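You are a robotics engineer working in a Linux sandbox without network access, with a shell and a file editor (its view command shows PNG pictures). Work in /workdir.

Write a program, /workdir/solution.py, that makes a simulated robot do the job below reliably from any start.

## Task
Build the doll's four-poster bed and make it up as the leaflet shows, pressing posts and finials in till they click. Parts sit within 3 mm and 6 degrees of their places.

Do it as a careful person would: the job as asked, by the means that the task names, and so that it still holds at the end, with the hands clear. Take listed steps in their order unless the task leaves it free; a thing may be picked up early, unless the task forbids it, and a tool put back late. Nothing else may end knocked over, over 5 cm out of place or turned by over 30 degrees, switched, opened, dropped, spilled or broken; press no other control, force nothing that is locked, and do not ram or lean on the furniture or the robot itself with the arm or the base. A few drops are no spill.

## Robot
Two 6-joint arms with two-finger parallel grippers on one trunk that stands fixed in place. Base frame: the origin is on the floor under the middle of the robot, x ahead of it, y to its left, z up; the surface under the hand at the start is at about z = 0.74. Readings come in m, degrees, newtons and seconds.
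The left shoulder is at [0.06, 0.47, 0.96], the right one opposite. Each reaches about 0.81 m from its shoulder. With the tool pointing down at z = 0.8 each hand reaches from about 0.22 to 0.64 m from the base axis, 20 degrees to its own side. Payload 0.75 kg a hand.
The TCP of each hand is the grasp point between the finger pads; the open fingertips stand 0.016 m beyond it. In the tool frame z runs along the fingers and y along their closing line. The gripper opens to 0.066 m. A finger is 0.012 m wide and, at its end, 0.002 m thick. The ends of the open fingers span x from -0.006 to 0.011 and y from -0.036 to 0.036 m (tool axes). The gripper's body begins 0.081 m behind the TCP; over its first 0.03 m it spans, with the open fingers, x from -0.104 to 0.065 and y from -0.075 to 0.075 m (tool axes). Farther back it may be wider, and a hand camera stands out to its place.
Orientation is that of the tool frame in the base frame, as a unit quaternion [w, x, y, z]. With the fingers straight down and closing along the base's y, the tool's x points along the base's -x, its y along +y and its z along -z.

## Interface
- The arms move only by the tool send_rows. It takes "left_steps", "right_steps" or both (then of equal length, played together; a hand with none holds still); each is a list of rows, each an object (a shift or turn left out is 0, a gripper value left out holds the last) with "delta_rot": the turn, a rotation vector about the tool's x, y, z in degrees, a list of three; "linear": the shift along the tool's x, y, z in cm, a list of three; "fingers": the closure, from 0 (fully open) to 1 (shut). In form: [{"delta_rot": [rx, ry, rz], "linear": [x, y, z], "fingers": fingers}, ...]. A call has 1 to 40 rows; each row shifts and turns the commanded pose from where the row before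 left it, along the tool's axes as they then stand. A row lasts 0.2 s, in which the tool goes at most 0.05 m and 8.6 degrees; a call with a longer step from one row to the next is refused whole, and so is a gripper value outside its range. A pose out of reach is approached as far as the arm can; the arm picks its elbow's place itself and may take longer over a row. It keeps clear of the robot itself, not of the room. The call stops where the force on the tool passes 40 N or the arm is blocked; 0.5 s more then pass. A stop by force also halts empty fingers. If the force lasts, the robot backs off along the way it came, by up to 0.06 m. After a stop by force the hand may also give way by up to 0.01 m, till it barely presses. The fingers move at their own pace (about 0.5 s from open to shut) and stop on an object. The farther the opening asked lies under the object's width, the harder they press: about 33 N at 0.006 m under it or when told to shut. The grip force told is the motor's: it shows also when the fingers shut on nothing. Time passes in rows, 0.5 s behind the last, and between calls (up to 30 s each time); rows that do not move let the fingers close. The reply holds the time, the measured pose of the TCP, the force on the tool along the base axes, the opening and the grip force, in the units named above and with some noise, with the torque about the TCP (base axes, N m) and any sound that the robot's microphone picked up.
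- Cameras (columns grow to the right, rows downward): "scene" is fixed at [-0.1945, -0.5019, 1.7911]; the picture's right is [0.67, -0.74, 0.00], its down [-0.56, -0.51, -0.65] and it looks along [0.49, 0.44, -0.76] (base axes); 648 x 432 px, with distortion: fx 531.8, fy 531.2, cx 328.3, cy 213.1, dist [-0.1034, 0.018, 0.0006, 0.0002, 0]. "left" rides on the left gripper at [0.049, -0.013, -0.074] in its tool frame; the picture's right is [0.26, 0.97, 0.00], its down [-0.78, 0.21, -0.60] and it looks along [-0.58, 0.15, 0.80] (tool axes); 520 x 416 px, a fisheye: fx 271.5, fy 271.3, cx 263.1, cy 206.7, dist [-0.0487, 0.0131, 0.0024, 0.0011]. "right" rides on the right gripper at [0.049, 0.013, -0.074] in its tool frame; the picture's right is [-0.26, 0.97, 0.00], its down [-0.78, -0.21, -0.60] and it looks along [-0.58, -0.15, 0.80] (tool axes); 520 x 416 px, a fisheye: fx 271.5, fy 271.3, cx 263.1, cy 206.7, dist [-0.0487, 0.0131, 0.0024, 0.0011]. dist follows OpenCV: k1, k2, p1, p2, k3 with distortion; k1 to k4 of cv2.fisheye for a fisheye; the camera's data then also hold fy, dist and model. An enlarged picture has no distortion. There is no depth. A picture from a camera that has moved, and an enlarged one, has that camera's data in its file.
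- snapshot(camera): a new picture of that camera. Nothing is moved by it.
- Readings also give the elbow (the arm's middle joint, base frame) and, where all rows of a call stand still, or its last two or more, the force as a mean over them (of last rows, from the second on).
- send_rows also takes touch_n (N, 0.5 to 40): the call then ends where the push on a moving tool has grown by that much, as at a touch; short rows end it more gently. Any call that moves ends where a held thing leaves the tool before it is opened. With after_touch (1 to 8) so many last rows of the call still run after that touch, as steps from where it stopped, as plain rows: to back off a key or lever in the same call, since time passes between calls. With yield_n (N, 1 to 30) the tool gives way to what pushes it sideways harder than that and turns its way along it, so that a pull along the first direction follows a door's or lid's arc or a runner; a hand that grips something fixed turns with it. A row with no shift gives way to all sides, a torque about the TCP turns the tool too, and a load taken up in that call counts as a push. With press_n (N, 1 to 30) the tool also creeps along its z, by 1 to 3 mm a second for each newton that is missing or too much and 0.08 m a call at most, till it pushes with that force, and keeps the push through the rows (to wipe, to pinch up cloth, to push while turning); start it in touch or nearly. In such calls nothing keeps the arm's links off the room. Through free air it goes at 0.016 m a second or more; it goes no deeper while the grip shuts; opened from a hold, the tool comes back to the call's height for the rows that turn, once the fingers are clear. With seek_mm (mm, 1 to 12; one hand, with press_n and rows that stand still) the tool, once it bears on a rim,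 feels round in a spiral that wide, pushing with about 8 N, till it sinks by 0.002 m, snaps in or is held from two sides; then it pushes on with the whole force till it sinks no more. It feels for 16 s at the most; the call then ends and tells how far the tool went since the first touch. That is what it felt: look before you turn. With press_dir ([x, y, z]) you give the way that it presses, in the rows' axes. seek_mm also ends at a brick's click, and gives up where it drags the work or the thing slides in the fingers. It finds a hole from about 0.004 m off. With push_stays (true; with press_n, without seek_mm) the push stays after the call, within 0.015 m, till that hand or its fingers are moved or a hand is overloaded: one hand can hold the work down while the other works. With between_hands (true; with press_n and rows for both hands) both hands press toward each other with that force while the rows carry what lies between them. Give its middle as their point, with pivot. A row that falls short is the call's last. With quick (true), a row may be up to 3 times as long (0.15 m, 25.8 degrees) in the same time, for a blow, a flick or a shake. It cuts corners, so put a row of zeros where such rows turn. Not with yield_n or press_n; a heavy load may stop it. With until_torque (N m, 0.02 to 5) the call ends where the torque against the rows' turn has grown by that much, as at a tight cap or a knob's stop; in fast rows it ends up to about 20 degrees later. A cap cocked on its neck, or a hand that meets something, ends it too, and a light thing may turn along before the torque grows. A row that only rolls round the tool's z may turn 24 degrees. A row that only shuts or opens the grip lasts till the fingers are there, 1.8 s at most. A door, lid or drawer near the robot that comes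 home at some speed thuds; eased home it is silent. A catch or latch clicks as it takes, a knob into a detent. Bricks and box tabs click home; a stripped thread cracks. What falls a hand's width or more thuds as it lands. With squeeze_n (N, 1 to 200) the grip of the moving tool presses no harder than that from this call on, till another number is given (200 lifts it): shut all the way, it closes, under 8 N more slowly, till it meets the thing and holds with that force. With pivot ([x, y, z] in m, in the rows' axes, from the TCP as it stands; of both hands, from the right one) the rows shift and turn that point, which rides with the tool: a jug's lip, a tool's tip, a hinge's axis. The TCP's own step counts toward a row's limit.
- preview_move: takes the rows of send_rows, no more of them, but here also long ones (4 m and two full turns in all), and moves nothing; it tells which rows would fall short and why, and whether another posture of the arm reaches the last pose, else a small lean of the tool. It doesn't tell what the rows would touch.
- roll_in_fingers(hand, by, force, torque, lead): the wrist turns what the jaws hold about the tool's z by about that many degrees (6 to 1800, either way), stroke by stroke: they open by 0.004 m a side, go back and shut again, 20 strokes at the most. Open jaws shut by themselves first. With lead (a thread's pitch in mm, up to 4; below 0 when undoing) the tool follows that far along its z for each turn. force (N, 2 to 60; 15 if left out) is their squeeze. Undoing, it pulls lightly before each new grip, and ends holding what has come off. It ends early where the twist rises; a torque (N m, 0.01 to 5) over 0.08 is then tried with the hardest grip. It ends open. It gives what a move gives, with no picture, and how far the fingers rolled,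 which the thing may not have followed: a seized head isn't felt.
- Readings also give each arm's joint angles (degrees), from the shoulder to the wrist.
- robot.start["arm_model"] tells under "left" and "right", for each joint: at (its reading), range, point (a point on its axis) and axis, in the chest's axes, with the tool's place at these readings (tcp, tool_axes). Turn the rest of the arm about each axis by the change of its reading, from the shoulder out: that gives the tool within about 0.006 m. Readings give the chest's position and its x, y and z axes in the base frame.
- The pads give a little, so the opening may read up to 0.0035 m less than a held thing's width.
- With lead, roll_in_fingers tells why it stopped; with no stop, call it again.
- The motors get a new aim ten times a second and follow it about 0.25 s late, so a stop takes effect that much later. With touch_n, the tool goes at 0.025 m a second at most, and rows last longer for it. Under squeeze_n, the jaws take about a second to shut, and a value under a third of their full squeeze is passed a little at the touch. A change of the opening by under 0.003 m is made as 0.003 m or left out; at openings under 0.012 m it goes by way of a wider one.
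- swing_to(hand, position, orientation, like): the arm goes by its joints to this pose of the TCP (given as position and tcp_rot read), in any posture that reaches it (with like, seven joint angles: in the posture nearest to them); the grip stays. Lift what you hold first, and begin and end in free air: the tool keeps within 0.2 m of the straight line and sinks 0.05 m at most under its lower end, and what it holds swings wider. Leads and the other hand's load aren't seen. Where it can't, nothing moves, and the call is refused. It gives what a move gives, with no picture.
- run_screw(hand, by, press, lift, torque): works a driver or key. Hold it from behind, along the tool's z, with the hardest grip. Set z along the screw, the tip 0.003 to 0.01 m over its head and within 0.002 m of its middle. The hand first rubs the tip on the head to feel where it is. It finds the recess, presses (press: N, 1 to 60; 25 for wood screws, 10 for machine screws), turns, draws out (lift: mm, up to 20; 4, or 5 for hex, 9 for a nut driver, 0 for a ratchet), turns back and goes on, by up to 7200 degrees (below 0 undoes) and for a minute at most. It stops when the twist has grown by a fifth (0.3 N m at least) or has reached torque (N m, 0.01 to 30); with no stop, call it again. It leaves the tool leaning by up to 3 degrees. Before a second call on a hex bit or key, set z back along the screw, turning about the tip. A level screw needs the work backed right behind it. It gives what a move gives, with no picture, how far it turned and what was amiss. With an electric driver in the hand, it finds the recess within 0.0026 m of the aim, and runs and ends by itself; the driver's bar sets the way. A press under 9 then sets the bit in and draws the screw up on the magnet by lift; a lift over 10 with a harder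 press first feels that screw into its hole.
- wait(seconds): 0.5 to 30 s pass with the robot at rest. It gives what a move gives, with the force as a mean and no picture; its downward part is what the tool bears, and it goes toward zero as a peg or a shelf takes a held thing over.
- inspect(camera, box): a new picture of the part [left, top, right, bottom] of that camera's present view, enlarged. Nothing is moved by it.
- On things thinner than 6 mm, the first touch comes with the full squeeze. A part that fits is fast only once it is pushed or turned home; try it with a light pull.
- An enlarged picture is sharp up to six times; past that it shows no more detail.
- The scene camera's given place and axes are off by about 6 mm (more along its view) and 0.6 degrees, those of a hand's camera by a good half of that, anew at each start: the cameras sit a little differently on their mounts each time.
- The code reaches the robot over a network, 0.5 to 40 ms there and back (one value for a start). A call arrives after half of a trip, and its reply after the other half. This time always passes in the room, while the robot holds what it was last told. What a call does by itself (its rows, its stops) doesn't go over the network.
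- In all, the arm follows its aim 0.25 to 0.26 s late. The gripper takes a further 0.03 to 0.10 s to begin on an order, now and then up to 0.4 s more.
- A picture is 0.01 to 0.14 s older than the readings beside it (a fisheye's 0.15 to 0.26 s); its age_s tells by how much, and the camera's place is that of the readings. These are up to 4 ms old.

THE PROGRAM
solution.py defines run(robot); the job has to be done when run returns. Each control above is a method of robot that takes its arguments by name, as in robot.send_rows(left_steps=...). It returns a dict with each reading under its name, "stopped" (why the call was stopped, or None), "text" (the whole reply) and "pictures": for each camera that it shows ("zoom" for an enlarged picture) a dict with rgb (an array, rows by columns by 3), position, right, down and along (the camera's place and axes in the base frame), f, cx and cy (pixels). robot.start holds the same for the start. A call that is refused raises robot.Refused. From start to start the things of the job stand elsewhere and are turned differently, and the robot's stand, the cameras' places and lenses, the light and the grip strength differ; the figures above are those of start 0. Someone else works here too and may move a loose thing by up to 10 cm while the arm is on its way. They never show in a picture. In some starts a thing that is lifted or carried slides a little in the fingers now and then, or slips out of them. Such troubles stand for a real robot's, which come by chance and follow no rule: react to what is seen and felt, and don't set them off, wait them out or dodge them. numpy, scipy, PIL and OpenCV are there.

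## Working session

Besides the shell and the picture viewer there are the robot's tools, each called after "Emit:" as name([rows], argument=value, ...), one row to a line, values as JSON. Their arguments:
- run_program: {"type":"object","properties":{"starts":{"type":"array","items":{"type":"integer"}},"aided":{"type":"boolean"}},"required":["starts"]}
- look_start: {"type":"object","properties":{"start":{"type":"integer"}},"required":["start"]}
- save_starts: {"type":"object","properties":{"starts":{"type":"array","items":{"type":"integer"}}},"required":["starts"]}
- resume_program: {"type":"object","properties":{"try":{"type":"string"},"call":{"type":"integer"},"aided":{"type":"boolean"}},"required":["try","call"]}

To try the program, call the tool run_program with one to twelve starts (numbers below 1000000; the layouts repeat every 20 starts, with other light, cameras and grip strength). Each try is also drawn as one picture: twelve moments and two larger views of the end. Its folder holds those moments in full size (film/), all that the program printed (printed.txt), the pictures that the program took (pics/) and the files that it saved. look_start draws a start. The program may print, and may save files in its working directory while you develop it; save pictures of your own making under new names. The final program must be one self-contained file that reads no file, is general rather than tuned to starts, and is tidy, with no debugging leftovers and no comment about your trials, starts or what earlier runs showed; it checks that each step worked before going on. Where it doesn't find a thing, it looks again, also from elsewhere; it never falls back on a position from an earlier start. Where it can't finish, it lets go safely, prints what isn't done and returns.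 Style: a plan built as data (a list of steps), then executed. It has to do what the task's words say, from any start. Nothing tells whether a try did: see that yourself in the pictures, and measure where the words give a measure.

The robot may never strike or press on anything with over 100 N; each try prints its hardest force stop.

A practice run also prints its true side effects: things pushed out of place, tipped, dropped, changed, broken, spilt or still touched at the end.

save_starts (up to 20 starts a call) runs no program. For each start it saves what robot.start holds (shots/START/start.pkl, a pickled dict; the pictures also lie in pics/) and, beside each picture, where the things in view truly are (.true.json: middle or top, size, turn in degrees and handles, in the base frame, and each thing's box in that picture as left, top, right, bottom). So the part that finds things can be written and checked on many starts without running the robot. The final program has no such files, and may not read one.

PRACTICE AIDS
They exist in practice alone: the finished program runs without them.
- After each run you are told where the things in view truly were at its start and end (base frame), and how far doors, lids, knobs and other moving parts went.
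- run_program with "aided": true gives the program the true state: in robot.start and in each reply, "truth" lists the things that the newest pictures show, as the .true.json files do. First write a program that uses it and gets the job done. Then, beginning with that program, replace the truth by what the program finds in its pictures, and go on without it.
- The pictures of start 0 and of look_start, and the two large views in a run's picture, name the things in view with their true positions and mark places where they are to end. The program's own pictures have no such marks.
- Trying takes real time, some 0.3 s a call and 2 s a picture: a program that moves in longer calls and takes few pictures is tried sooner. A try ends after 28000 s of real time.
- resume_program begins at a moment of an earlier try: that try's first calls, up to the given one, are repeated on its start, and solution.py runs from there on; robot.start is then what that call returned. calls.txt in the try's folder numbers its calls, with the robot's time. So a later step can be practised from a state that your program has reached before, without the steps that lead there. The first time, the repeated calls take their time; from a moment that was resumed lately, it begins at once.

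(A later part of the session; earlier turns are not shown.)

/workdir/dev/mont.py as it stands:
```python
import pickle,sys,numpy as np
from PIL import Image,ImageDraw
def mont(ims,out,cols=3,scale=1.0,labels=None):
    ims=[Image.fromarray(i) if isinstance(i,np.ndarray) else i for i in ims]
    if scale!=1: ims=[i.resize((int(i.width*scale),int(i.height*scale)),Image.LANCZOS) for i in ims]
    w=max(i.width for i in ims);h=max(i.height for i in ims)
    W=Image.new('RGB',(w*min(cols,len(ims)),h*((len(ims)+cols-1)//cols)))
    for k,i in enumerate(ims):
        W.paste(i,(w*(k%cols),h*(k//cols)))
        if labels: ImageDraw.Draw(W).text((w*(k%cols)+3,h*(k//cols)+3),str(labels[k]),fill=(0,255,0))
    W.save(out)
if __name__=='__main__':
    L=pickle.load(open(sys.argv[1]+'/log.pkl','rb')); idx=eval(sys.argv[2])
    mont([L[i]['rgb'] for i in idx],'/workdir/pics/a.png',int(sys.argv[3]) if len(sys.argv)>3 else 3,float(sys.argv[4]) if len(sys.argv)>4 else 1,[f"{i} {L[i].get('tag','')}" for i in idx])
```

Emit:
run_program(starts=[0,4,7,8,13,14,15,16,18,21,22,25], aided=true)

```text
start 0: the program ran to its end; ended at 1812 s after 1018 calls; force stops 0; side effects: none; picture: runs/031_start0/film.png
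truly, at the start (base frame, m): linen trundle middle [0.392, 0.094, 0.758], turned 71.0 degrees; headboard middle [0.39, 0.255, 0.777], turned -90.0 degrees; footboard middle [0.39, -0.115, 0.766], turned -90.0 degrees; striped mattress middle [0.555, 0.458, 0.758], turned -99.0 degrees; patchwork quilt middle [0.657, 0.339, 0.753], turned 158.0 degrees; bed pillow middle [0.427, 0.258, 0.755], turned -12.0 degrees; canopy frame middle [0.487, -0.133, 0.757], turned -105.0 degrees; bed post middle [0.595, -0.095, 0.808], turned -90.0 degrees; bed post middle [0.595, -0.153, 0.808], turned -90.0 degrees; bed post middle [0.595, -0.211, 0.808], turned -90.0 degrees; bed post middle [0.595, -0.269, 0.808], turned -90.0 degrees; brass finial middle [0.332, 0.304, 0.748], turned -167.0 degrees; brass finial middle [0.466, 0.418, 0.755], turned -20.0 degrees; brass finial middle [0.456, -0.02, 0.755], turned 33.0 degrees; brass finial middle [0.31, -0.235, 0.746], turned 125.0 degrees; grey project board middle [0.5, 0.07, 0.751], turned -90.0 degrees
truly, at the end (base frame, m): linen trundle middle [0.565, 0.07, 0.776], turned -90.0 degrees; headboard middle [0.577, 0.136, 0.815], turned 180.0 degrees; footboard middle [0.576, 0.002, 0.804], turned 180.0 degrees; striped mattress middle [0.575, 0.07, 0.797], turned 90.0 degrees; patchwork quilt middle [0.576, 0.054, 0.81], turned 89.0 degrees; bed pillow middle [0.577, 0.115, 0.812], turned -91.0 degrees; canopy frame middle [0.576, 0.07, 0.906], turned -90.0 degrees; bed post middle [0.611, 0.002, 0.847], turned -30.0 degrees; bed post middle [0.612, 0.138, 0.847], turned -140.0 degrees; bed post middle [0.539, 0.002, 0.847], turned -45.0 degrees; bed post middle [0.54, 0.138, 0.847], turned 2.0 degrees; brass finial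 middle [0.54, 0.002, 0.92], turned -155.0 degrees; brass finial middle [0.612, 0.002, 0.92], turned 154.0 degrees; brass finial middle [0.612, 0.138, 0.92], turned 119.0 degrees; brass finial middle [0.54, 0.138, 0.92], turned 109.0 degrees
Trouble: the headboard does not sit right.
Trouble: the post is not where it was left.
Trouble: the post is not where it was left.
Trouble: the finial is not where it was left.
Trouble: the finial is not where it was left.
Trouble: the finial is not where it was left.
Trouble: the finial is not where it was left.
ALL DONE

start 4: the program ran to its end; ended at 1915 s after 1051 calls; force stops 0; side effects: none; picture: runs/031_start4/film.png
truly, at the start (base frame, m): linen trundle middle [0.403, 0.048, 0.758], turned -170.0 degrees; headboard middle [0.39, 0.205, 0.777], turned -90.0 degrees; footboard middle [0.39, -0.165, 0.766], turned -90.0 degrees; striped mattress middle [0.47, 0.225, 0.758], turned -90.0 degrees; patchwork quilt middle [0.663, 0.311, 0.753], turned 14.0 degrees; bed pillow middle [0.338, 0.256, 0.755], turned -111.0 degrees; canopy frame middle [0.49, -0.21, 0.757], turned -90.0 degrees; bed post middle [0.595, -0.145, 0.808], turned -90.0 degrees; bed post middle [0.595, -0.203, 0.808], turned -90.0 degrees; bed post middle [0.595, -0.261, 0.808], turned -90.0 degrees; bed post middle [0.595, -0.319, 0.808], turned -90.0 degrees; brass finial middle [0.415, 0.403, 0.755], turned 115.0 degrees; brass finial middle [0.535, 0.343, 0.755], turned 0.0 degrees; brass finial middle [0.377, -0.118, 0.755], turned -149.0 degrees; brass finial middle [0.409, -0.248, 0.755], turned -103.0 degrees; grey project board middle [0.5, 0.02, 0.751], turned -90.0 degrees
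truly, at the end (base frame, m): linen trundle middle [0.563, 0.02, 0.776], turned -90.0 degrees; headboard middle [0.576, 0.089, 0.815], turned -180.0 degrees; footboard middle [0.575, -0.048, 0.804], turned -180.0 degrees; striped mattress middle [0.576, 0.02, 0.797], turned -90.0 degrees; patchwork quilt middle [0.575, 0.003, 0.81], turned -90.0 degrees; bed pillow middle [0.574, 0.065, 0.812], turned 90.0 degrees; canopy frame middle [0.575, 0.02, 0.906], turned -90.0 degrees; bed post middle [0.612, -0.049, 0.847], turned -61.0 degrees; bed post middle [0.612, 0.087, 0.847], turned -122.0 degrees; bed post middle [0.54, -0.049, 0.847], turned -46.0 degrees; bed post middle [0.54, 0.087, 0.847], turned 0.0 degrees; brass finial middle [0.416, 0.404, 0.755], turned 54.0 degrees; brass finial middle [0.539, -0.048, 0.921], turned 151.0 degrees; brass finial middle [0.612, 0.088, 0.92], turned 94.0 degrees; brass finial middle [0.611, -0.048, 0.92], turned -147.0 degrees
Trouble: the mattress has slipped out of the fingers.
Trouble: the mattress is not where it was.
Trouble: the mattress is not where it was.
Trouble: the post is not where it was left.
Trouble: the post is not where it was left.
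Trouble: the post is not where it was left.
Trouble: the post is not where it was left.
Trouble: the finial is not where it was left.
Trouble: the finial is not where it was left.
Trouble: the finial is not where it was left.
Trouble: the finial is not where it was left.
Trouble: the finial is not where it was left.
Trouble: the finial is not where it was left.
Trouble: the finial is not where it was left.
Trouble: the finial is not where it was left.
FAILED 14 finial

start 7: the program ran to its end; ended at 1494 s after 817 calls; force stops 0; side effects: none; picture: runs/031_start7/film.png
truly, at the start (base frame, m): linen trundle middle [0.347, -0.08, 0.758], turned -90.0 degrees; headboard middle [0.34, 0.105, 0.777], turned -90.0 degrees; footboard middle [0.34, -0.265, 0.766], turned -90.0 degrees; striped mattress middle [0.42, 0.125, 0.758], turned -90.0 degrees; patchwork quilt middle [0.474, 0.246, 0.753], turned -24.0 degrees; bed pillow middle [0.298, 0.058, 0.755], turned 170.0 degrees; canopy frame middle [0.447, -0.29, 0.757], turned -84.0 degrees; bed post middle [0.545, -0.245, 0.808], turned -90.0 degrees; bed post middle [0.545, -0.303, 0.808], turned -90.0 degrees; bed post middle [0.545, -0.361, 0.808], turned -90.0 degrees; bed post middle [0.545, -0.419, 0.808], turned -90.0 degrees; brass finial middle [0.528, 0.171, 0.755], turned 163.0 degrees; brass finial middle [0.479, 0.319, 0.746], turned -151.0 degrees; brass finial middle [0.6, -0.284, 0.755], turned -2.0 degrees; brass finial middle [0.517, -0.448, 0.755], turned 136.0 degrees; grey project board middle [0.45, -0.08, 0.751], turned -90.0 degrees
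truly, at the end (base frame, m): linen trundle middle [0.514, -0.08, 0.776], turned -90.0 degrees; headboard middle [0.525, -0.012, 0.815], turned -180.0 degrees; footboard middle [0.525, -0.147, 0.804], turned 180.0 degrees; striped mattress middle [0.525, -0.078, 0.797], turned -90.0 degrees; patchwork quilt middle [0.524, -0.096, 0.81], turned -90.0 degrees; bed pillow middle [0.525, -0.036, 0.812], turned 90.0 degrees; canopy frame middle [0.526, -0.08, 0.906], turned 90.0 degrees; bed post middle [0.561, -0.148, 0.847], turned -72.0 degrees; bed post middle [0.561, -0.012, 0.847], turned -30.0 degrees; bed post middle [0.489, -0.148, 0.847], turned 105.0 degrees; bed post middle [0.489, -0.012, 0.847], turned 170.0 degrees; brass finial middle [0.528, 0.172, 0.755], turned 73.0 degrees; brass finial middle [0.562, -0.148, 0.921], turned -62.0 degrees; brass finial middle [0.6, -0.28, 0.755], turned 88.0 degrees; brass finial middle [0.52, -0.445, 0.755], turned 47.0 degrees
Trouble: the post is not where it was left.
Trouble: the post is not where it was left.
Trouble: the post is not where it was left.
Trouble: the post is not where it was left.
Trouble: the finial is not where it was left.
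Trouble: the finial is not where it was left.
Trouble: the finial is not where it was left.
Trouble: the finial is not where it was left.
Trouble: the finial is not where it was left.
Trouble: the finial is not where it was left.
Trouble: the finial is not where it was left.
Trouble: the finial is not where it was left.
FAILED 12 finial

start 8: the program ran to its end; ended at 2109 s after 1271 calls; force stops 0; side effects: none; picture: runs/031_start8/film.png
truly, at the start (base frame, m): linen trundle middle [0.397, 0.02, 0.758], turned -90.0 degrees; headboard middle [0.39, 0.205, 0.777], turned -90.0 degrees; footboard middle [0.39, -0.165, 0.766], turned -90.0 degrees; striped mattress middle [0.472, 0.296, 0.758], turned 69.0 degrees; patchwork quilt middle [0.628, 0.2, 0.753], turned -90.0 degrees; bed pillow middle [0.347, 0.113, 0.755], turned -99.0 degrees; canopy frame middle [0.498, -0.242, 0.757], turned -63.0 degrees; bed post middle [0.595, -0.145, 0.808], turned -90.0 degrees; bed post middle [0.595, -0.203, 0.808], turned -90.0 degrees; bed post middle [0.595, -0.261, 0.808], turned -90.0 degrees; bed post middle [0.595, -0.319, 0.808], turned -90.0 degrees; brass finial middle [0.546, 0.316, 0.755], turned 104.0 degrees; brass finial middle [0.414, 0.101, 0.755], turned -117.0 degrees; brass finial middle [0.36, -0.22, 0.755], turned -53.0 degrees; brass finial middle [0.328, -0.112, 0.746], turned -118.0 degrees; grey project board middle [0.5, 0.02, 0.751], turned -90.0 degrees
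truly, at the end (base frame, m): linen trundle middle [0.563, 0.023, 0.776], turned -90.0 degrees; headboard middle [0.575, 0.093, 0.815], turned -180.0 degrees; footboard middle [0.576, -0.045, 0.804], turned -180.0 degrees; striped mattress middle [0.575, 0.023, 0.797], turned 90.0 degrees; patchwork quilt middle [0.577, 0.006, 0.81], turned -90.0 degrees; bed pillow middle [0.575, 0.068, 0.812], turned 90.0 degrees; canopy frame middle [0.575, 0.023, 0.906], turned -90.0 degrees; bed post middle [0.611, -0.044, 0.847], turned -18.0 degrees; bed post middle [0.611, 0.092, 0.847], turned -115.0 degrees; bed post middle [0.539, -0.045, 0.847], turned 72.0 degrees; bed post middle [0.539, 0.091, 0.847], turned -140.0 degrees; brass finial middle [0.539, 0.091, 0.92], turned -177.0 degrees; brass finial middle [0.611, -0.045, 0.92], turned 160.0 degrees; brass finial middle [0.611, 0.091, 0.92], turned 138.0 degrees; brass finial middle [0.539, -0.045, 0.92], turned -56.0 degrees
Trouble: the headboard does not sit right.
Trouble: the post has slipped out of the fingers.
Trouble: the post does not go in.
Trouble: the post does not go in.
Trouble: the finial is not where it was left.
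Trouble: the finial is not where it was left.
Trouble: the finial is not where it was left.
Trouble: the finial is not where it was left.
ALL DONE

start 13: the program ran to its end; ended at 1673 s after 965 calls; force stops 0; side effects: none; picture: runs/031_start13/film.png
truly, at the start (base frame, m): linen trundle middle [0.461, -0.057, 0.758], turned -80.0 degrees; headboard middle [0.44, 0.105, 0.777], turned -90.0 degrees; footboard middle [0.44, -0.265, 0.766], turned -90.0 degrees; striped mattress middle [0.52, 0.125, 0.758], turned -90.0 degrees; patchwork quilt middle [0.642, 0.293, 0.753], turned -116.0 degrees; bed pillow middle [0.517, 0.247, 0.755], turned 80.0 degrees; canopy frame middle [0.54, -0.31, 0.757], turned -90.0 degrees; bed post middle [0.645, -0.245, 0.808], turned -90.0 degrees; bed post middle [0.645, -0.303, 0.808], turned -90.0 degrees; bed post middle [0.645, -0.361, 0.808], turned -90.0 degrees; bed post middle [0.645, -0.419, 0.808], turned -90.0 degrees; brass finial middle [0.578, 0.269, 0.755], turned 38.0 degrees; brass finial middle [0.587, 0.182, 0.755], turned -89.0 degrees; brass finial middle [0.46, -0.135, 0.755], turned -7.0 degrees; brass finial middle [0.476, -0.403, 0.755], turned 38.0 degrees; grey project board middle [0.55, -0.08, 0.751], turned -90.0 degrees
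truly, at the end (base frame, m): linen trundle middle [0.615, -0.079, 0.776], turned -90.0 degrees; headboard middle [0.626, -0.011, 0.815], turned 180.0 degrees; footboard middle [0.625, -0.148, 0.804], turned 0.0 degrees; striped mattress middle [0.627, -0.081, 0.797], turned -90.0 degrees; patchwork quilt middle [0.625, -0.096, 0.81], turned 90.0 degrees; bed pillow middle [0.625, -0.035, 0.812], turned 90.0 degrees; canopy frame middle [0.626, -0.079, 0.906], turned -91.0 degrees; bed post middle [0.661, -0.148, 0.847], turned 3.0 degrees; bed post middle [0.662, -0.011, 0.847], turned -30.0 degrees; bed post middle [0.589, -0.147, 0.847], turned 45.0 degrees; bed post middle [0.59, -0.011, 0.847], turned -89.0 degrees; brass finial middle [0.663, -0.011, 0.92], turned 107.0 degrees; brass finial middle [0.661, -0.147, 0.92], turned -88.0 degrees; brass finial middle [0.589, -0.147, 0.92], turned -156.0 degrees; brass finial middle [0.591, -0.011, 0.92], turned 160.0 degrees
Trouble: the mattress does not sit right.
Trouble: the finial is not where it was left.
Trouble: the finial is not where it was left.
ALL DONE

start 14: the program ran to its end; ended at 1119 s after 666 calls; force stops 0; side effects: none; picture: runs/031_start14/film.png
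truly, at the start (base frame, m): linen trundle middle [0.383, 0.022, 0.758], turned 150.0 degrees; headboard middle [0.39, 0.255, 0.777], turned -90.0 degrees; footboard middle [0.39, -0.115, 0.766], turned -90.0 degrees; striped mattress middle [0.498, 0.459, 0.758], turned -176.0 degrees; patchwork quilt middle [0.567, 0.328, 0.753], turned 26.0 degrees; bed pillow middle [0.596, 0.431, 0.755], turned -137.0 degrees; canopy frame middle [0.521, -0.333, 0.754], turned -94.0 degrees; bed post middle [0.595, -0.095, 0.808], turned -90.0 degrees; bed post middle [0.595, -0.153, 0.808], turned -90.0 degrees; bed post middle [0.595, -0.211, 0.808], turned -90.0 degrees; bed post middle [0.595, -0.269, 0.808], turned -90.0 degrees; brass finial middle [0.414, 0.319, 0.755], turned 72.0 degrees; brass finial middle [0.42, 0.248, 0.755], turned -108.0 degrees; brass finial middle [0.643, -0.174, 0.755], turned 123.0 degrees; brass finial middle [0.355, -0.229, 0.755], turned -109.0 degrees; grey project board middle [0.5, 0.07, 0.751], turned -90.0 degrees
truly, at the end (base frame, m): linen trundle middle [0.564, 0.069, 0.776], turned -90.0 degrees; headboard middle [0.575, 0.139, 0.815], turned 180.0 degrees; footboard middle [0.576, 0.002, 0.804], turned 180.0 degrees; striped mattress middle [0.575, 0.069, 0.797], turned -90.0 degrees; patchwork quilt middle [0.575, 0.054, 0.81], turned -90.0 degrees; bed pillow middle [0.575, 0.116, 0.812], turned 90.0 degrees; canopy frame middle [0.521, -0.334, 0.754], turned -94.0 degrees; bed post middle [0.611, 0.002, 0.847], turned -32.0 degrees; bed post middle [0.611, 0.138, 0.848], turned -78.0 degrees; bed post middle [0.595, -0.211, 0.808], turned -90.0 degrees; bed post middle [0.595, -0.269, 0.808], turned -90.0 degrees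; brass finial middle [0.415, 0.319, 0.755], turned 17.0 degrees; brass finial middle [0.423, 0.246, 0.755], turned -33.0 degrees; brass finial middle [0.646, -0.171, 0.755], turned 48.0 degrees; brass finial middle [0.358, -0.231, 0.755], turned -35.0 degrees
Trouble: the post does not go in.
Trouble: the post is not where it was left.
Trouble: the post is not where it was left.
Trouble: the post is not where it was left.
Trouble: the post is not where it was left.
Trouble: the post is not where it was left.
Trouble: the post is not where it was left.
Trouble: the post is not where it was left.
FAILED 8 post

start 15: the program ran to its end; ended at 1882 s after 1020 calls; force stops 0; side effects: none; picture: runs/031_start15/film.png
truly, at the start (base frame, m): linen trundle middle [0.318, -0.092, 0.758], turned 82.0 degrees; headboard middle [0.34, 0.155, 0.777], turned -90.0 degrees; footboard middle [0.34, -0.215, 0.766], turned -90.0 degrees; striped mattress middle [0.413, 0.205, 0.758], turned -54.0 degrees; patchwork quilt middle [0.555, 0.32, 0.753], turned -6.0 degrees; bed pillow middle [0.578, 0.134, 0.755], turned 103.0 degrees; canopy frame middle [0.436, -0.283, 0.757], turned 7.0 degrees; bed post middle [0.545, -0.195, 0.808], turned -90.0 degrees; bed post middle [0.545, -0.253, 0.808], turned -90.0 degrees; bed post middle [0.545, -0.311, 0.808], turned -90.0 degrees; bed post middle [0.545, -0.369, 0.808], turned -90.0 degrees; brass finial middle [0.305, 0.215, 0.755], turned -176.0 degrees; brass finial middle [0.559, 0.261, 0.755], turned -179.0 degrees; brass finial middle [0.405, -0.425, 0.75], turned -118.0 degrees; brass finial middle [0.438, -0.367, 0.755], turned -150.0 degrees; grey project board middle [0.45, -0.03,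 0.751], turned -90.0 degrees
truly, at the end (base frame, m): linen trundle middle [0.514, -0.03, 0.776], turned -90.0 degrees; headboard middle [0.525, 0.04, 0.815], turned -180.0 degrees; footboard middle [0.525, -0.098, 0.804], turned 0.0 degrees; striped mattress middle [0.525, -0.03, 0.797], turned -90.0 degrees; patchwork quilt middle [0.525, -0.046, 0.81], turned -90.0 degrees; bed pillow middle [0.525, 0.014, 0.812], turned 90.0 degrees; canopy frame middle [0.526, -0.03, 0.906], turned 90.0 degrees; bed post middle [0.561, -0.098, 0.847], turned -58.0 degrees; bed post middle [0.561, 0.038, 0.847], turned -16.0 degrees; bed post middle [0.489, -0.098, 0.847], turned 105.0 degrees; bed post middle [0.489, 0.038, 0.847], turned -179.0 degrees; brass finial middle [0.49, -0.099, 0.921], turned 162.0 degrees; brass finial middle [0.562, 0.038, 0.92], turned 117.0 degrees; brass finial middle [0.405, -0.425, 0.75], turned -122.0 degrees; brass finial middle [0.562, -0.098, 0.92], turned -55.0 degrees
Trouble: the pillow is not where it was.
Trouble: the pillow is not in the fingers.
Trouble: the post is not where it was left.
Trouble: the post is not where it was left.
Trouble: the finial is not where it was left.
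Trouble: the finial is not where it was left.
Trouble: the finial is not where it was left.
Trouble: the finial is not where it was left.
Trouble: the finial is not where it was left.
Trouble: the finial is not where it was left.
Trouble: the finial is not where it was left.
Trouble: the finial is not where it was left.
Trouble: the finial is not where it was left.
FAILED 14 finial

start 16: the program ran to its end; ended at 1681 s after 961 calls; force stops 0; side effects: none; picture: runs/031_start16/film.png
truly, at the start (base frame, m): linen trundle middle [0.317, 0.11, 0.758], turned -92.0 degrees; headboard middle [0.34, 0.205, 0.777], turned -90.0 degrees; footboard middle [0.34, -0.165, 0.766], turned -90.0 degrees; striped mattress middle [0.425, 0.323, 0.758], turned -145.0 degrees; patchwork quilt middle [0.51, 0.187, 0.753], turned -170.0 degrees; bed pillow middle [0.597, 0.326, 0.755], turned 105.0 degrees; canopy frame middle [0.455, -0.31, 0.757], turned 79.0 degrees; bed post middle [0.545, -0.145, 0.808], turned -90.0 degrees; bed post middle [0.545, -0.203, 0.808], turned -90.0 degrees; bed post middle [0.545, -0.261, 0.808], turned -90.0 degrees; bed post middle [0.545, -0.319, 0.808], turned -90.0 degrees; brass finial middle [0.286, 0.341, 0.75], turned -171.0 degrees; brass finial middle [0.579, 0.242, 0.755], turned 90.0 degrees; brass finial middle [0.408, -0.115, 0.755], turned 88.0 degrees; grey project board middle [0.45, 0.02, 0.751], turned -90.0 degrees; bed frame middle [0.504, 0.02, 0.774], turned -90.0 degrees
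truly, at the end (base frame, m): linen trundle middle [0.515, 0.02, 0.776], turned -90.0 degrees; headboard middle [0.526, 0.089, 0.815], turned -180.0 degrees; footboard middle [0.526, -0.049, 0.804], turned 0.0 degrees; striped mattress middle [0.525, 0.02, 0.797], turned -90.0 degrees; patchwork quilt middle [0.526, 0.004, 0.81], turned 90.0 degrees; bed pillow middle [0.526, 0.065, 0.812], turned 90.0 degrees; canopy frame middle [0.526, 0.02, 0.906], turned 90.0 degrees; bed post middle [0.562, -0.048, 0.847], turned -58.0 degrees; bed post middle [0.561, 0.088, 0.847], turned -31.0 degrees; bed post middle [0.49, -0.048, 0.847], turned 72.0 degrees; bed post middle [0.489, 0.088, 0.847], turned -164.0 degrees; brass finial middle [0.49, 0.088, 0.92], turned 40.0 degrees; brass finial middle [0.562, -0.048, 0.92], turned 146.0 degrees; brass finial middle [0.562, 0.088, 0.92], turned 175.0 degrees; brass finial middle [0.49, -0.048, 0.92], turned -70.0 degrees
Trouble: the pillow does not sit right.
Trouble: no grip brings the quilt to its place.
Trouble: the quilt is not where it was.
Trouble: the finial is not where it was left.
Trouble: the finial is not where it was left.
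Trouble: the finial is not where it was left.
Trouble: the finial is not where it was left.
Trouble: the finial is not where it was left.
Trouble: the finial is not where it was left.
ALL DONE

start 18: the program ran to its end; ended at 994 s after 459 calls; force stops 0; side effects: none; picture: runs/031_start18/film.png
truly, at the start (base frame, m): linen trundle middle [0.414, -0.104, 0.758], turned -116.0 degrees; headboard middle [0.44, 0.155, 0.777], turned -90.0 degrees; footboard middle [0.44, -0.215, 0.766], turned -90.0 degrees; striped mattress middle [0.567, 0.15, 0.758], turned 25.0 degrees; patchwork quilt middle [0.489, 0.352, 0.753], turned -117.0 degrees; bed pillow middle [0.461, 0.222, 0.755], turned -79.0 degrees; canopy frame middle [0.553, -0.234, 0.757], turned -104.0 degrees; bed post middle [0.645, -0.195, 0.808], turned -90.0 degrees; bed post middle [0.645, -0.253, 0.808], turned -90.0 degrees; bed post middle [0.645, -0.311, 0.808], turned -90.0 degrees; bed post middle [0.645, -0.369, 0.808], turned -90.0 degrees; brass finial middle [0.398, 0.1, 0.755], turned 52.0 degrees; brass finial middle [0.463, 0.126, 0.755], turned 11.0 degrees; brass finial middle [0.38, -0.424, 0.746], turned 176.0 degrees; brass finial middle [0.428, -0.401, 0.755], turned 92.0 degrees; grey project board middle [0.55, -0.03, 0.751], turned -90.0 degrees
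truly, at the end (base frame, m): linen trundle middle [0.603, -0.029, 0.776], turned -89.0 degrees; headboard middle [0.624, 0.039, 0.815], turned 1.0 degrees; footboard middle [0.42, -0.082, 0.751], turned 60.0 degrees; striped mattress middle [0.567, 0.15, 0.758], turned 25.0 degrees; patchwork quilt middle [0.489, 0.352, 0.753], turned -117.0 degrees; bed pillow middle [0.461, 0.222, 0.755], turned -79.0 degrees; canopy frame middle [0.553, -0.234, 0.757], turned -104.0 degrees; bed post middle [0.645, -0.195, 0.808], turned -90.0 degrees; bed post middle [0.645, -0.253, 0.808], turned -90.0 degrees; bed post middle [0.645, -0.311, 0.808], turned -90.0 degrees; bed post middle [0.645, -0.369, 0.808], turned -90.0 degrees; brass finial middle [0.398, 0.1, 0.755], turned 52.0 degrees; brass finial middle [0.463, 0.126, 0.755], turned 11.0 degrees; brass finial middle [0.38, -0.424, 0.746], turned 176.0 degrees; brass finial middle [0.428, -0.401, 0.755], turned 92.0 degrees
Trouble: the trundle is not where it was.
Trouble: the footboard is not where it was.
Trouble: the footboard has slid in the fingers.
Trouble: the footboard has slid in the fingers.
Trouble: the footboard cannot be taken the right way.
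Trouble: no grip brings the footboard to its place.
Trouble: the footboard cannot be taken the right way.
Trouble: the footboard cannot be taken the right way.
Trouble: no grip brings the footboard to its place.
FAILED 3 footboard

start 21: the program ran to its end; ended at 1988 s after 1062 calls; force stops 0; side effects: none; picture: runs/031_start21/film.png
truly, at the start (base frame, m): linen trundle middle [0.334, 0.065, 0.758], turned 4.0 degrees; headboard middle [0.34, 0.205, 0.777], turned -90.0 degrees; footboard middle [0.34, -0.165, 0.766], turned -90.0 degrees; striped mattress middle [0.449, 0.213, 0.758], turned -5.0 degrees; patchwork quilt middle [0.573, 0.326, 0.753], turned -23.0 degrees; bed pillow middle [0.283, 0.302, 0.753], turned -65.0 degrees; canopy frame middle [0.44, -0.21, 0.757], turned -90.0 degrees; bed post middle [0.545, -0.145, 0.808], turned -90.0 degrees; bed post middle [0.545, -0.203, 0.808], turned -90.0 degrees; bed post middle [0.545, -0.261, 0.808], turned -90.0 degrees; bed post middle [0.545, -0.319, 0.808], turned -90.0 degrees; brass finial middle [0.56, 0.161, 0.755], turned 71.0 degrees; brass finial middle [0.278, 0.154, 0.746], turned 175.0 degrees; brass finial middle [0.367, -0.296, 0.755], turned 178.0 degrees; brass finial middle [0.363, -0.258, 0.755], turned -26.0 degrees; grey project board middle [0.45, 0.02, 0.751], turned -90.0 degrees
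truly, at the end (base frame, m): linen trundle middle [0.514, 0.019, 0.776], turned -90.0 degrees; headboard middle [0.525, 0.088, 0.815], turned -180.0 degrees; footboard middle [0.525, -0.048, 0.804], turned 0.0 degrees; striped mattress middle [0.524, 0.02, 0.797], turned 90.0 degrees; patchwork quilt middle [0.525, 0.004, 0.81], turned -90.0 degrees; bed pillow middle [0.524, 0.064, 0.812], turned 90.0 degrees; canopy frame middle [0.525, 0.02, 0.906], turned -90.0 degrees; bed post middle [0.561, -0.048, 0.847], turned -60.0 degrees; bed post middle [0.561, 0.088, 0.847], turned 12.0 degrees; bed post middle [0.489, -0.048, 0.847], turned 73.0 degrees; bed post middle [0.489, 0.088, 0.847], turned 4.0 degrees; brass finial middle [0.488, 0.087, 0.921], turned 84.0 degrees; brass finial middle [0.489, -0.049, 0.92], turned 25.0 degrees; brass finial middle [0.561, -0.048, 0.92], turned -124.0 degrees; brass finial middle [0.56, 0.088, 0.92], turned -130.0 degrees
Trouble: the post is not where it was left.
Trouble: the post is not where it was left.
Trouble: the post is not where it was left.
Trouble: the post is not where it was left.
Trouble: the post is not where it was left.
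Trouble: the post is not where it was left.
Trouble: the post is not where it was left.
Trouble: the post is not where it was left.
Trouble: the finial is not where it was left.
Trouble: the finial is not where it was left.
Trouble: the finial is not where it was left.
Trouble: the finial is not where it was left.
Trouble: the finial is not where it was left.
Trouble: the finial is not where it was left.
Trouble: the finial is not where it was left.
Trouble: the finial is not where it was left.
Trouble: the finial is not where it was left.
Trouble: the finial is not where it was left.
Trouble: the finial is not where it was left.
Trouble: the finial is not where it was left.
FAILED 15 finial

start 22: the program ran to its end; ended at 1523 s after 874 calls; force stops 0; side effects: none; picture: runs/031_start22/film.png
truly, at the start (base frame, m): linen trundle middle [0.346, -0.042, 0.758], turned -153.0 degrees; headboard middle [0.34, 0.155, 0.777], turned -90.0 degrees; footboard middle [0.34, -0.215, 0.766], turned -90.0 degrees; striped mattress middle [0.393, 0.203, 0.758], turned 88.0 degrees; patchwork quilt middle [0.519, 0.359, 0.753], turned 87.0 degrees; bed pillow middle [0.393, 0.303, 0.755], turned -171.0 degrees; canopy frame middle [0.44, -0.26, 0.757], turned -90.0 degrees; bed post middle [0.545, -0.195, 0.808], turned -90.0 degrees; bed post middle [0.545, -0.253, 0.808], turned -90.0 degrees; bed post middle [0.545, -0.311, 0.808], turned -90.0 degrees; brass finial middle [0.275, 0.18, 0.746], turned -173.0 degrees; brass finial middle [0.566, 0.153, 0.755], turned -105.0 degrees; brass finial middle [0.518, -0.261, 0.755], turned 60.0 degrees; brass finial middle [0.357, -0.385, 0.755], turned 127.0 degrees; grey project board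 middle [0.45, -0.03, 0.751], turned -90.0 degrees; bed frame middle [0.504, -0.03, 0.774], turned -90.0 degrees
truly, at the end (base frame, m): linen trundle middle [0.514, -0.03, 0.776], turned -90.0 degrees; headboard middle [0.525, 0.04, 0.815], turned -180.0 degrees; footboard middle [0.526, -0.098, 0.804], turned 0.0 degrees; striped mattress middle [0.525, -0.03, 0.797], turned 90.0 degrees; patchwork quilt middle [0.526, -0.045, 0.81], turned 90.0 degrees; bed pillow middle [0.525, 0.014, 0.812], turned -90.0 degrees; canopy frame middle [0.526, -0.03, 0.906], turned 90.0 degrees; bed post middle [0.562, -0.098, 0.847], turned -57.0 degrees; bed post middle [0.562, 0.038, 0.847], turned 19.0 degrees; bed post middle [0.49, -0.098, 0.847], turned 73.0 degrees; bed post middle [0.49, 0.038, 0.847], turned -177.0 degrees; brass finial middle [0.49, 0.038, 0.92], turned 66.0 degrees; brass finial middle [0.49, -0.098, 0.92], turned 175.0 degrees; brass finial middle [0.562, -0.098, 0.92], turned -129.0 degrees; brass finial middle [0.562, 0.038, 0.92], turned -158.0 degrees
Trouble: the pillow does not sit right.
Trouble: the pillow does not sit right.
Trouble: the finial is not where it was left.
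Trouble: the finial is not where it was left.
Trouble: the finial is not where it was left.
Trouble: the finial is not where it was left.
ALL DONE

start 25: the program ran to its end; ended at 1560 s after 898 calls; force stops 0; side effects: none; picture: runs/031_start25/film.png
truly, at the start (base frame, m): linen trundle middle [0.378, 0.058, 0.758], turned -21.0 degrees; headboard middle [0.39, 0.155, 0.777], turned -90.0 degrees; footboard middle [0.39, -0.215, 0.766], turned -90.0 degrees; striped mattress middle [0.631, 0.305, 0.758], turned -35.0 degrees; patchwork quilt middle [0.51, 0.219, 0.753], turned 68.0 degrees; bed pillow middle [0.383, 0.342, 0.755], turned 175.0 degrees; canopy frame middle [0.517, -0.351, 0.757], turned 83.0 degrees; bed post middle [0.595, -0.195, 0.808], turned -90.0 degrees; bed post middle [0.595, -0.253, 0.808], turned -90.0 degrees; bed post middle [0.595, -0.311, 0.808], turned -90.0 degrees; bed post middle [0.595, -0.369, 0.808], turned -90.0 degrees; brass finial middle [0.349, 0.169, 0.755], turned 42.0 degrees; brass finial middle [0.497, 0.336, 0.755], turned -59.0 degrees; brass finial middle [0.458, -0.217, 0.755], turned -96.0 degrees; brass finial middle [0.434, -0.387, 0.755], turned -16.0 degrees; grey project board middle [0.5, -0.03, 0.751], turned -90.0 degrees
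truly, at the end (base frame, m): linen trundle middle [0.564, -0.03, 0.776], turned -90.0 degrees; headboard middle [0.575, 0.039, 0.815], turned 0.0 degrees; footboard middle [0.575, -0.097, 0.804], turned 0.0 degrees; striped mattress middle [0.575, -0.031, 0.797], turned -90.0 degrees; patchwork quilt middle [0.575, -0.045, 0.81], turned 90.0 degrees; bed pillow middle [0.574, 0.014, 0.812], turned -90.0 degrees; canopy frame middle [0.576, -0.03, 0.906], turned 90.0 degrees; bed post middle [0.611, -0.098, 0.847], turned -62.0 degrees; bed post middle [0.611, 0.038, 0.847], turned -16.0 degrees; bed post middle [0.539, -0.098, 0.847], turned -45.0 degrees; bed post middle [0.539, 0.038, 0.847], turned -165.0 degrees; brass finial middle [0.35, 0.168, 0.755], turned -47.0 degrees; brass finial middle [0.612, -0.098, 0.921], turned -94.0 degrees; brass finial middle [0.462, -0.217, 0.755], turned -7.0 degrees; brass finial middle [0.435, -0.384, 0.755], turned 73.0 degrees
Trouble: the finial is not where it was left.
Trouble: the finial is not where it was left.
Trouble: the finial is not where it was left.
Trouble: the finial is not where it was left.
Trouble: the finial is not where it was left.
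Trouble: the finial is not where it was left.
Trouble: the finial is not where it was left.
Trouble: the finial is not where it was left.
FAILED 12 finial
```

```bash
cd /workdir; ls runs/031_start25 | head -20; grep -n "DUMP\|real" runs/031_start25/log.txt | tail -6; awk '/DUMP 11_canopy/{f=1} f' runs/031_start25/log.txt | cut -c1-230 | head -70
```

```text
calls.pkl
calls.txt
film
film.png
fit_0042.jpg
fit_0046.jpg
fit_0049.jpg
fit_0055.jpg
fit_0059.jpg
fit_0067.jpg
fit_0071.jpg
fit_0074.jpg
fit_0077.jpg
fit_0081.jpg
fit_0087.jpg
fit_0091.jpg
fit_0094.jpg
fit_0100.jpg
fit_0108.jpg
fit_0118.jpg
199:DUMP 09_post call 601
200:[601 992] real 3385 cpu 203
229:DUMP 10_post call 682
230:[682 1140] real 3858 cpu 234
245:DUMP 11_canopy call 734
246:[734 1219] real 4103 cpu 258
DUMP 11_canopy call 734
[734 1219] real 4103 cpu 258
[740 1232] examined 0.59 finial@[ -1.4 366.8   7.1] yaw-177.3 tilt89.6 (true [ -2 367   6] 120 90)
[740 1232] plan left 0.53 False 10 10
[744 1246] seen 0.67 finial@[ -1.4 367.1   7.1] yaw152.3 tilt89.7 (true [ -2 367   6] 120 90)
[747 1249] seen 0.62 finial@[ -1.4 367.1   7.2] yaw169.4 tilt89.8 (true [ -2 367   6] 120 90)
[750 1252] gripped 0.9mm 10.5mm 11.8mm
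[753 1255] in hand 0.71 finial@[ -2.8 367.   31.6] yaw-72.0 tilt91.5 (true [ -3 366  30] 121 90) bed@[54.2  0.4 25. ] yaw0.0 tilt0.0 (true [54  0 25] 0 0)
[756 1264] in hand 0.66 finial@[-120.1   39.3   22.5] yaw-66.7 tilt89.9 (true [-120   40   21] 231 88) bed@[54.2  0.4 25. ] yaw0.0 tilt0.0
[757 1266] brought [1.6 1.2 1.4] [-0.17  0.08  0.21] [-0.4 -0.8  6.2]
[765 1282] examined 0.62 finial@[-118.6   41.8    6.7] yaw94.1 tilt90.2 (true [-119   42    6] 240 90)
[765 1282] plan right 0.90 True 20 70
[770 1302] seen 0.79 finial@[-118.7   41.6    6.8] yaw69.0 tilt90.4 (true [-119   42    6] 240 90)
[773 1305] seen 0.77 finial@[-118.7   41.5    6.7] yaw74.2 tilt90.5 (true [-119   42    6] 240 90)
[775 1307] gripped 0.9mm 10.5mm 11.8mm
[778 1310] in hand 0.60 finial@[-117.5   43.2   33.3] yaw70.8 tilt91.2 (true [-117   43   33] 242 90) bed@[54.2  0.2 25. ] yaw0.0 tilt0.0
[785 1328] in hand 0.81 finial@[110.7 -65.5 191.9] yaw75.1 tilt0.3 (true [111 -65 191] -3 0) bed@[54.3  0.2 25. ] yaw0.0 tilt0.0 (true [54  0 25] 0 0)
[786 1332] brought [ 1.5 -0.2  3.6] [ 0.08 -0.44 -0.08] [ 0.  -0.6  1.2]
[795 1338] align 0.66 [ 0.4 -0.3  0.6] [-0.05 -0.2   0.09] changed [-0.2 -0.   0.1] [-0.17 -0.11  0.04] finial@[111.7 -68.  182. ] yaw75.1 tilt0.2 (true [112 -68 181] -3 1) bed@[54.4  0.3 25. ] yaw0.0 tilt0.0 (true [54  0 25] 0 0)
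[795 1338] settled 0.7mm [ 0.4 -0.3  2.6] [-0.05 -0.2   0.09]
[796 1342] brought [ 3.1 -0.1  5.6] [ 0.6  -0.44 -0.64] [-0.6 -0.8  4.1]
[797 1343] brought [ 1.5 -0.6  1.1] [ 0.09 -0.21 -0.41] [ 2.   1.4 -2.6]
[803 1349] settled 0.6mm [-0.4  0.1  0.5] [ 0.26 -0.05  0.08]
[804 1350] brought [ 0.9 -0.1  1.5] [ 0.17 -0.11 -0.18] [-0.5 -0.3  1.9]
[807 1351] entered? 0.72 [ 0.5 -0.1 -4.4] [ 0.27 -0.65 -0.49] finial@[112.2 -67.9 174.9] yaw74.6 tilt0.7 (true [112 -68 174] -3 1) bed@[54.7  0.2 25. ] yaw0.1 tilt0.0 (true [54  0 25] 0 0)
[808 1354] brought [0.4 0.2 3. ] [ 0.21 -0.36  0.04] [-1.1 -1.3  2.7]
[811 1358] press plan right 0.25 70
[818 1379] there 0.0mm finial@[112.  -67.4 173.6] yaw74.8 tilt1.1 (true [112 -68 172] -4 0) bed@[54.7  0.2 25. ] yaw0.1 tilt0.0 (true [54  0 25] 0 0)
[818 1379] TROUBLE the finial is not where it was left
[824 1392] examined 0.87 finial@[112.1 -67.3 173.2] yaw74.1 tilt0.8 (true [112 -68 172] -4 0)
[824 1392] press plan right 0.27 70
[829 1401] there 0.0mm finial@[112.1 -67.3 173.2] yaw74.1 tilt0.8 (true [112 -68 172] -4 0) bed@[54.4  0.3 25. ] yaw0.1 tilt0.0 (true [54  0 25] 0 0)
[829 1401] TROUBLE the finial is not where it was left
[835 1416] examined 0.81 finial@[111.7 -67.3 173.3] yaw73.1 tilt0.7 (true [112 -68 172] -4 0)
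[835 1416] press plan right 0.56 70
[840 1425] there 0.0mm finial@[111.7 -67.3 173.3] yaw73.1 tilt0.7 (true [112 -68 172] -4 0) bed@[54.3  0.4 25. ] yaw0.1 tilt0.0 (true [54  0 25] 0 0)
[840 1425] TROUBLE the finial is not where it was left
[846 1440] examined 0.89 finial@[111.6 -67.1 173.6] yaw72.6 tilt1.0 (true [112 -68 172] -4 0)
[846 1440] press plan right 0.94 76
[851 1449] there 0.0mm finial@[111.6 -67.1 173.6] yaw72.6 tilt1.0 (true [112 -68 172] -4 0) bed@[54.3  0.5 25. ] yaw0.1 tilt0.0 (true [54  0 25] 0 0)
[851 1449] TROUBLE the finial is not where it was left
[857 1463] examined 0.67 finial@[111.7 -67.1 173.7] yaw72.0 tilt0.6 (true [112 -68 172] -4 0)
[857 1463] press plan right 1.23 58
[862 1474] there 0.0mm finial@[111.7 -67.1 173.7] yaw72.0 tilt0.6 (true [112 -68 172] -4 0) bed@[54.1  0.5 25. ] yaw0.2 tilt0.0 (true [54  0 25] 0 0)
[862 1474] TROUBLE the finial is not where it was left
[868 1489] examined 0.86 finial@[111.5 -67.1 173.5] yaw71.8 tilt0.9 (true [112 -68 172] -4 0)
[868 1489] press plan right 1.40 58
[873 1497] there 0.0mm finial@[111.5 -67.1 173.5] yaw71.8 tilt0.9 (true [112 -68 172] -4 0) bed@[54.1  0.5 25. ] yaw0.2 tilt0.0 (true [54  0 25] 0 0)
[873 1497] TROUBLE the finial is not where it was left
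[879 1511] examined 0.61 finial@[111.1 -67.4 173. ] yaw72.5 tilt1.1 (true [112 -68 172] -4 0)
[879 1511] press plan right 1.46 82
[885 1524] there 0.0mm finial@[111.1 -67.4 173. ] yaw72.5 tilt1.1 (true [112 -68 172] -4 0) bed@[54.   0.5 25. ] yaw0.2 tilt0.0 (true [54  0 25] 0 0)
[885 1524] TROUBLE the finial is not where it was left
[891 1540] examined 0.89 finial@[111.9 -67.1 173.1] yaw72.5 tilt1.1 (true [112 -68 172] -4 0)
[891 1540] press plan right 1.48 76
[896 1550] there 0.0mm finial@[111.9 -67.1 173.1] yaw72.5 tilt1.1 (true [112 -68 172] -4 0) bed@[54.1  0.5 25. ] yaw0.2 tilt0.0 (true [54  0 25] 0 0)
[896 1550] TROUBLE the finial is not where it was left
```

```bash
cd /workdir; cat src/d_vision.py; cat dev/fits.py
```

```text
# ---------------------------------------------------------------- pictures
# Mean and spread of log(R/G), log(G/B) and log brightness of each material, taken against the mat's.
COLOURS = {
    "mat": ((0.0, 0.0, -0.05), (0.04, 0.045, 0.3)),
    "table": ((0.09, 0.09, 0.4), (0.05, 0.06, 0.3)),
    "pine": ((0.30, 0.50, -0.15), (0.07, 0.13, 0.5)),
    "mahogany": ((0.56, 0.45, -0.8), (0.13, 0.17, 0.5)),
    "panel": ((0.52, 0.3, -0.7), (0.14, 0.3, 0.5)),
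    "hole": ((0.45, 0.4, -1.8), (0.25, 0.3, 0.55)),
    "brass": ((0.32, 1.0, -0.5), (0.11, 0.33, 0.6)),
    "black": ((0.08, 0.08, -1.5), (0.11, 0.13, 0.5)),
    "ticking": ((0.04, 0.04, 0.2), (0.07, 0.07, 0.35)),
    "band": ((0.0, 0.0, -0.3), (0.14, 0.15, 0.6)),
    "linen": ((0.09, 0.07, 0.45), (0.05, 0.06, 0.25)),
    "patchwork": ((0.08, 0.1, 0.35), (0.11, 0.08, 0.3)),
    "rose": ((0.58, -0.03, 0.1), (0.11, 0.08, 0.35)),
}


def tones(rgb):
    logs = np.log(np.asarray(rgb, np.float32) + 6)
    return np.stack([logs[..., 0] - logs[..., 1], logs[..., 1] - logs[..., 2], logs.mean(-1)], -1)


def likeness(tone, material, shade=0):
    """From 0 to 1: how much a tone looks like the material, which may lie in so deep a shade."""
    mean, spread = COLOURS[material]
    off = tone - mean
    dimmed = np.clip(-off[..., 2:], 0, shade)
    return 1 / (1 + ((((off + dimmed * Z) / spread / (1 + 0.6 * dimmed)) ** 2).sum(-1) / 7) ** 3)


class View:
    """A picture. Its camera's pose on the board is that of the body `camera`."""

    def __init__(self, picture, camera):
        self.camera = camera
        self.rgb = cv2.GaussianBlur(picture["rgb"].astype(np.float32), (0, 0), 0.7)
        self.size = np.array(self.rgb.shape[1::-1])
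        self.f = np.array([picture["f"], picture.get("fy", picture["f"])])
        self.c = np.array([picture["cx"], picture["cy"]])
        self.lens = [*picture["dist"][::-1], 1] if picture.get("model") == "fisheye" else None
        self.mat, self.blinds = None, []

    def reduced(self, factor):
        view = copy.copy(self)
        view.size = np.round(self.size * min(factor, 1)).astype(int)
        view.rgb = cv2.resize(self.rgb, view.size.tolist(), interpolation=cv2.INTER_AREA)
        view.f, view.c = self.f * view.size / self.size, (self.c + 0.5) * view.size / self.size - 0.5
        return view

    def held_still(self, blinds=()):
        """The same picture, with its camera and these bodies, which hide part of it, fixed as they are known now."""
        view = copy.copy(self)
        view.camera, view.blinds = Body(local=self.camera.pose), [Body(body.solids, body.pose) for body in blinds]
        return view

    @property
    def origin(self):
        return self.camera.pose[:3, 3]

    def project(self, points):
        C = apply(inv(self.camera.pose), points)
        if self.lens is None:
            return C[..., :2] / np.maximum(C[..., 2:], 1e-4) * self.f + self.c
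        off = np.minimum(np.arctan2(norm(C[..., :2]), C[..., 2]), 1.5)
        return unit(C[..., :2]) * (off * np.polyval(self.lens, off * off))[..., None] * self.f + self.c

    def rays(self, pixels):
        x = (pixels - self.c) / self.f
        off = np.arctan(norm(x))
        for _ in range(0 if self.lens is None else 6):
            off = norm(x) / np.polyval(self.lens, off * off)
        return np.c_[unit(x) * np.sin(off)[:, None], np.cos(off)] @ self.camera.pose[:3, :3].T

    def shows(self, pixels, margin=4):
        inside = (pixels > margin).all(-1) & (pixels < self.size - 1 - margin).all(-1)
        return inside if self.lens is None else inside & (norm(pixels - self.c) < self.f[0] - margin)

    def colour(self, pixels):
        pixels = pixels.astype(np.float32)
        return cv2.remap(self.rgb, pixels[..., 0], pixels[..., 1], cv2.INTER_LINEAR, borderMode=cv2.BORDER_REPLICATE)

    def tone(self, pixels):
        return tones(self.colour(pixels)) - self.mat

    def balance(self, bodies, known=None):
        """Take the mat's tone from the picture; `known` is its tone in this camera's earlier ones."""
        grid = np.stack(np.meshgrid(*[np.linspace(5, s - 6, 48) for s in self.size]), -1).reshape(-1, 2)
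        grid = grid[self.shows(grid)]
        tone = tones(self.colour(grid[None])[0])
        material = cast(bodies, self.origin, self.rays(grid))[1]
        if known is None:
            greys = tone[(material == "mat") & (tone[:, 2] > 4) & (norm(tone[:, :2]) < 0.25)]
            if len(greys) >= 20:
                bluest = greys[np.argsort(greys[:, :2].sum(1))[:len(greys) // 2]]
                self.mat = np.median(bluest, 0)
            return
        levels = []
        for name, offset in (("mat", 0), ("pine", -0.05)):
            mean, spread = COLOURS[name]
            fits = (material == name) & (norm((tone - known - mean)[:, :2] / spread[:2]) < 1.5) & (tone[:, 2] > 3.9)
            levels = np.r_[levels, tone[fits, 2] - offset]
        self.mat = np.r_[known[:2], np.median(levels) if len(levels) >= 20 else known[2]]


def outline(view, bodies, fitted, spacing):
    """Points on the edges of the fitted bodies that this view should show, and what lies on their two sides."""
    origin, found = view.origin, []
    for number, body in enumerate(bodies):
        if body not in fitted:
            continue
        local = apply(inv(body.pose), origin)
        for solid in body.solids:
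            facing = np.einsum("esk,ek->es", solid.sides, local - solid.ends[:, 0]) > 0
            crease = facing.all(1) & ((solid.sides[:, 0] * solid.sides[:, 1]).sum(1) < 0.5)
            ends = apply(body.pose, solid.ends[(facing[:, 0] != facing[:, 1]) | crease])
            along = ends[:, 1] - ends[:, 0]
            sight = ends.mean(1) - origin
            counts = norm(np.cross(along, unit(sight))) / norm(sight) * view.f[0] / spacing + 1e-9
            marks = np.arange(0.5, counts.sum())
            i = np.searchsorted(np.cumsum(counts), marks)
            share = (np.cumsum(counts)[i] - marks) / counts[i]
            found.append(np.c_[ends[i, 1] - share[:, None] * along[i], unit(along[i]), np.full(len(i), number)])
    found = np.concatenate(found)
    found = found[view.shows(view.project(found[:, :3]), 6)]
    points, pixels = found[:, :3], view.project(found[:, :3])
    normals = unit(view.project(points + 1e-4 * found[:, 3:6]) - pixels)[:, ::-1] * [1, -1]
    probes = np.concatenate([pixels + k * normals for k in (-2, 2, -0.1, 0.1)])
    depth, material, face, _ = (a.reshape(4, len(points), *a.shape[1:]) for a in cast(bodies + view.blinds, origin, view.rays(probes)))
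    beyond = depth[2:] - norm(points - origin)
    good = (beyond.min(0) > -2 * MM) & (np.abs(beyond).min(0) < 2 * MM) & (material[:2] == material[2:]).all(0)
    for a, b in ((0, 1), (2, 3)):
        good &= (material[a] != material[b]) | ((face[a] * face[b]).sum(1) < 0.5)
    return points[good], pixels[good], normals[good], material[:2, good], found[good, 6].astype(int)


def find_edges(view, pixels, normals, materials, reach):
    """How far along its normal each edge lies in the picture, and how sure that is (0 to 1)."""
    steps = np.arange(-reach - 2.5, reach + 2.6, 0.5)
    line = pixels[:, None] + steps[:, None] * normals[:, None]
    along = (normals[:, ::-1] * [1, -1])[:, None]
    profile = np.mean([view.colour(line + k * along) for k in (-1.5, 0, 1.5)], 0)
    slope = norm(profile[:, 2:] - profile[:, :-2])
    tone = tones(profile) - view.mat
    match = np.ones((2, *tone.shape[:2]))
    for side, name in itertools.product((0, 1), set(materials.ravel()) & set(COLOURS)):
        rows = materials[side] == name
        match[side, rows] = likeness(tone[rows], name, 0.8)
    before, after = match[0, :, :-10], match[1, :, 10:]
    plain = np.isin(materials, ("", "mat", "table", "brink"))[:, :, None]
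    agree = np.maximum(before, 0.25 * plain[0]) * np.maximum(after, 0.25 * plain[1])
    agree *= view.shows(line[:, 5:-5], 3)
    for side, shift in ((0, slice(None, -10)), (1, slice(10, None))):
        expected = np.isin(materials[side], ("black", "hole", "mahogany", "panel"))[:, None]
        agree *= np.where(expected, 1, 1 - 0.6 * likeness(tone[:, shift], "black"))
    left, middle, right = slope[:, 3:-5], slope[:, 4:-4], slope[:, 5:-3]
    sure = agree * ((middle > left) & (middle >= right)) * middle ** 2 / (middle ** 2 + 60)
    best = (sure * np.sqrt(middle) * np.exp(-(steps[5:-5] / reach) ** 2)).argmax(1)
    a, b, c, sure = (v[np.arange(len(best)), best] for v in (left, middle, right, sure))
    sure = sure * np.where(materials[0] == materials[1], 0.4, 1)
    return steps[5:-5][best] + np.clip(0.25 * (a - c) / np.minimum(a - 2 * b + c, -1e-6), -0.5, 0.5), sure


def fit(views, bodies, fitted, unknowns, reaches):
    """Move the unknown poses till the fitted bodies' edges lie on those in the pictures.

    unknowns maps a body to the covariance of its present pose; reaches are the search widths in
    degrees, round by round. Gives each unknown's new covariance, and for each fitted body the
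    number of its edge points that were found and that were looked for.
    """
    nodes = list(unknowns)
    prior = {node: node.local for node in nodes}
    stiffness = block_diag(*(np.linalg.inv(unknowns[node]) for node in nodes))
    for width in np.radians(reaches):
        found = [np.zeros((0, len(stiffness) + 4))]
        for view in (view.reduced(7 / (width * view.f[0])) for view in views):
            reach = max(width * view.f[0], 2.5)
            points, pixels, normals, materials, owner = outline(view, bodies, fitted, 4)
            if not len(points):
                continue
            offset, sure = find_edges(view, pixels, normals, materials, reach)
            push = np.stack([((view.project(points + 1e-5 * e) - pixels) * normals).sum(1) for e in np.eye(3)], 1) * 1e5
            columns = [offset, sure, owner, np.full(len(points), reach)]
            for node in nodes:
                moves = np.array([body.rides_on(node) for body in bodies])[owner] - 1.0 * view.camera.rides_on(node)
                axes = node.parent.pose[:3, :3] if node.parent else np.eye(3)
                columns.append(moves[:, None] * np.c_[push @ axes, np.cross(points - node.pose[:3, 3], push) @ axes])
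            found.append(np.column_stack(columns))
        found = np.concatenate(found)
        (offsets, weights, owners, reach), rows = found[:, :4].T, found[:, 4:]
        pull = stiffness @ np.concatenate([gap(node.local, prior[node]) for node in nodes])
        step = np.zeros(len(pull))
        for share in np.geomspace(0.7, 0.2, 5):
            scale = np.maximum(share * reach, 0.7)
            weight = weights / (1 + ((offsets - rows @ step) / scale) ** 2) ** 2 / (1 + scale ** 2) / 2
            information = rows.T @ (rows * weight[:, None]) + stiffness
            step = np.linalg.solve(information, rows.T @ (weight * offsets) + pull)
        for k, node in enumerate(nodes):
            node.local = nudged(node.local, step[6 * k:6 * k + 6])
    hits = (np.abs(offsets - rows @ step) < np.maximum(0.35 * reach, 1.2)) & (weights > 0.12)
    counts = {body: (int(hits[owners == n].sum()), int((owners == n).sum()))
              for n, body in enumerate(bodies) if body in fitted}
    covariance = np.linalg.inv(information)
    return {node: covariance[6 * k:6 * k + 6, 6 * k:6 * k + 6] for k, node in enumerate(nodes)}, counts
import sys,glob,cv2,numpy as np
sys.path.insert(0,'/workdir/dev')
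from mont import mont
run=sys.argv[1]; ims=[];lab=[]
for n in sys.argv[3:]:
    im=cv2.imread(f'/workdir/runs/{run}/fit_{int(n):04d}.jpg')[...,::-1]
    for k in range(im.shape[1]//520): ims.append(np.ascontiguousarray(im[:,520*k:520*k+520])); lab.append(n)
mont(ims,'/tmp/a.png',int(sys.argv[2]),min(1,1800/520/int(sys.argv[2])),lab)
```

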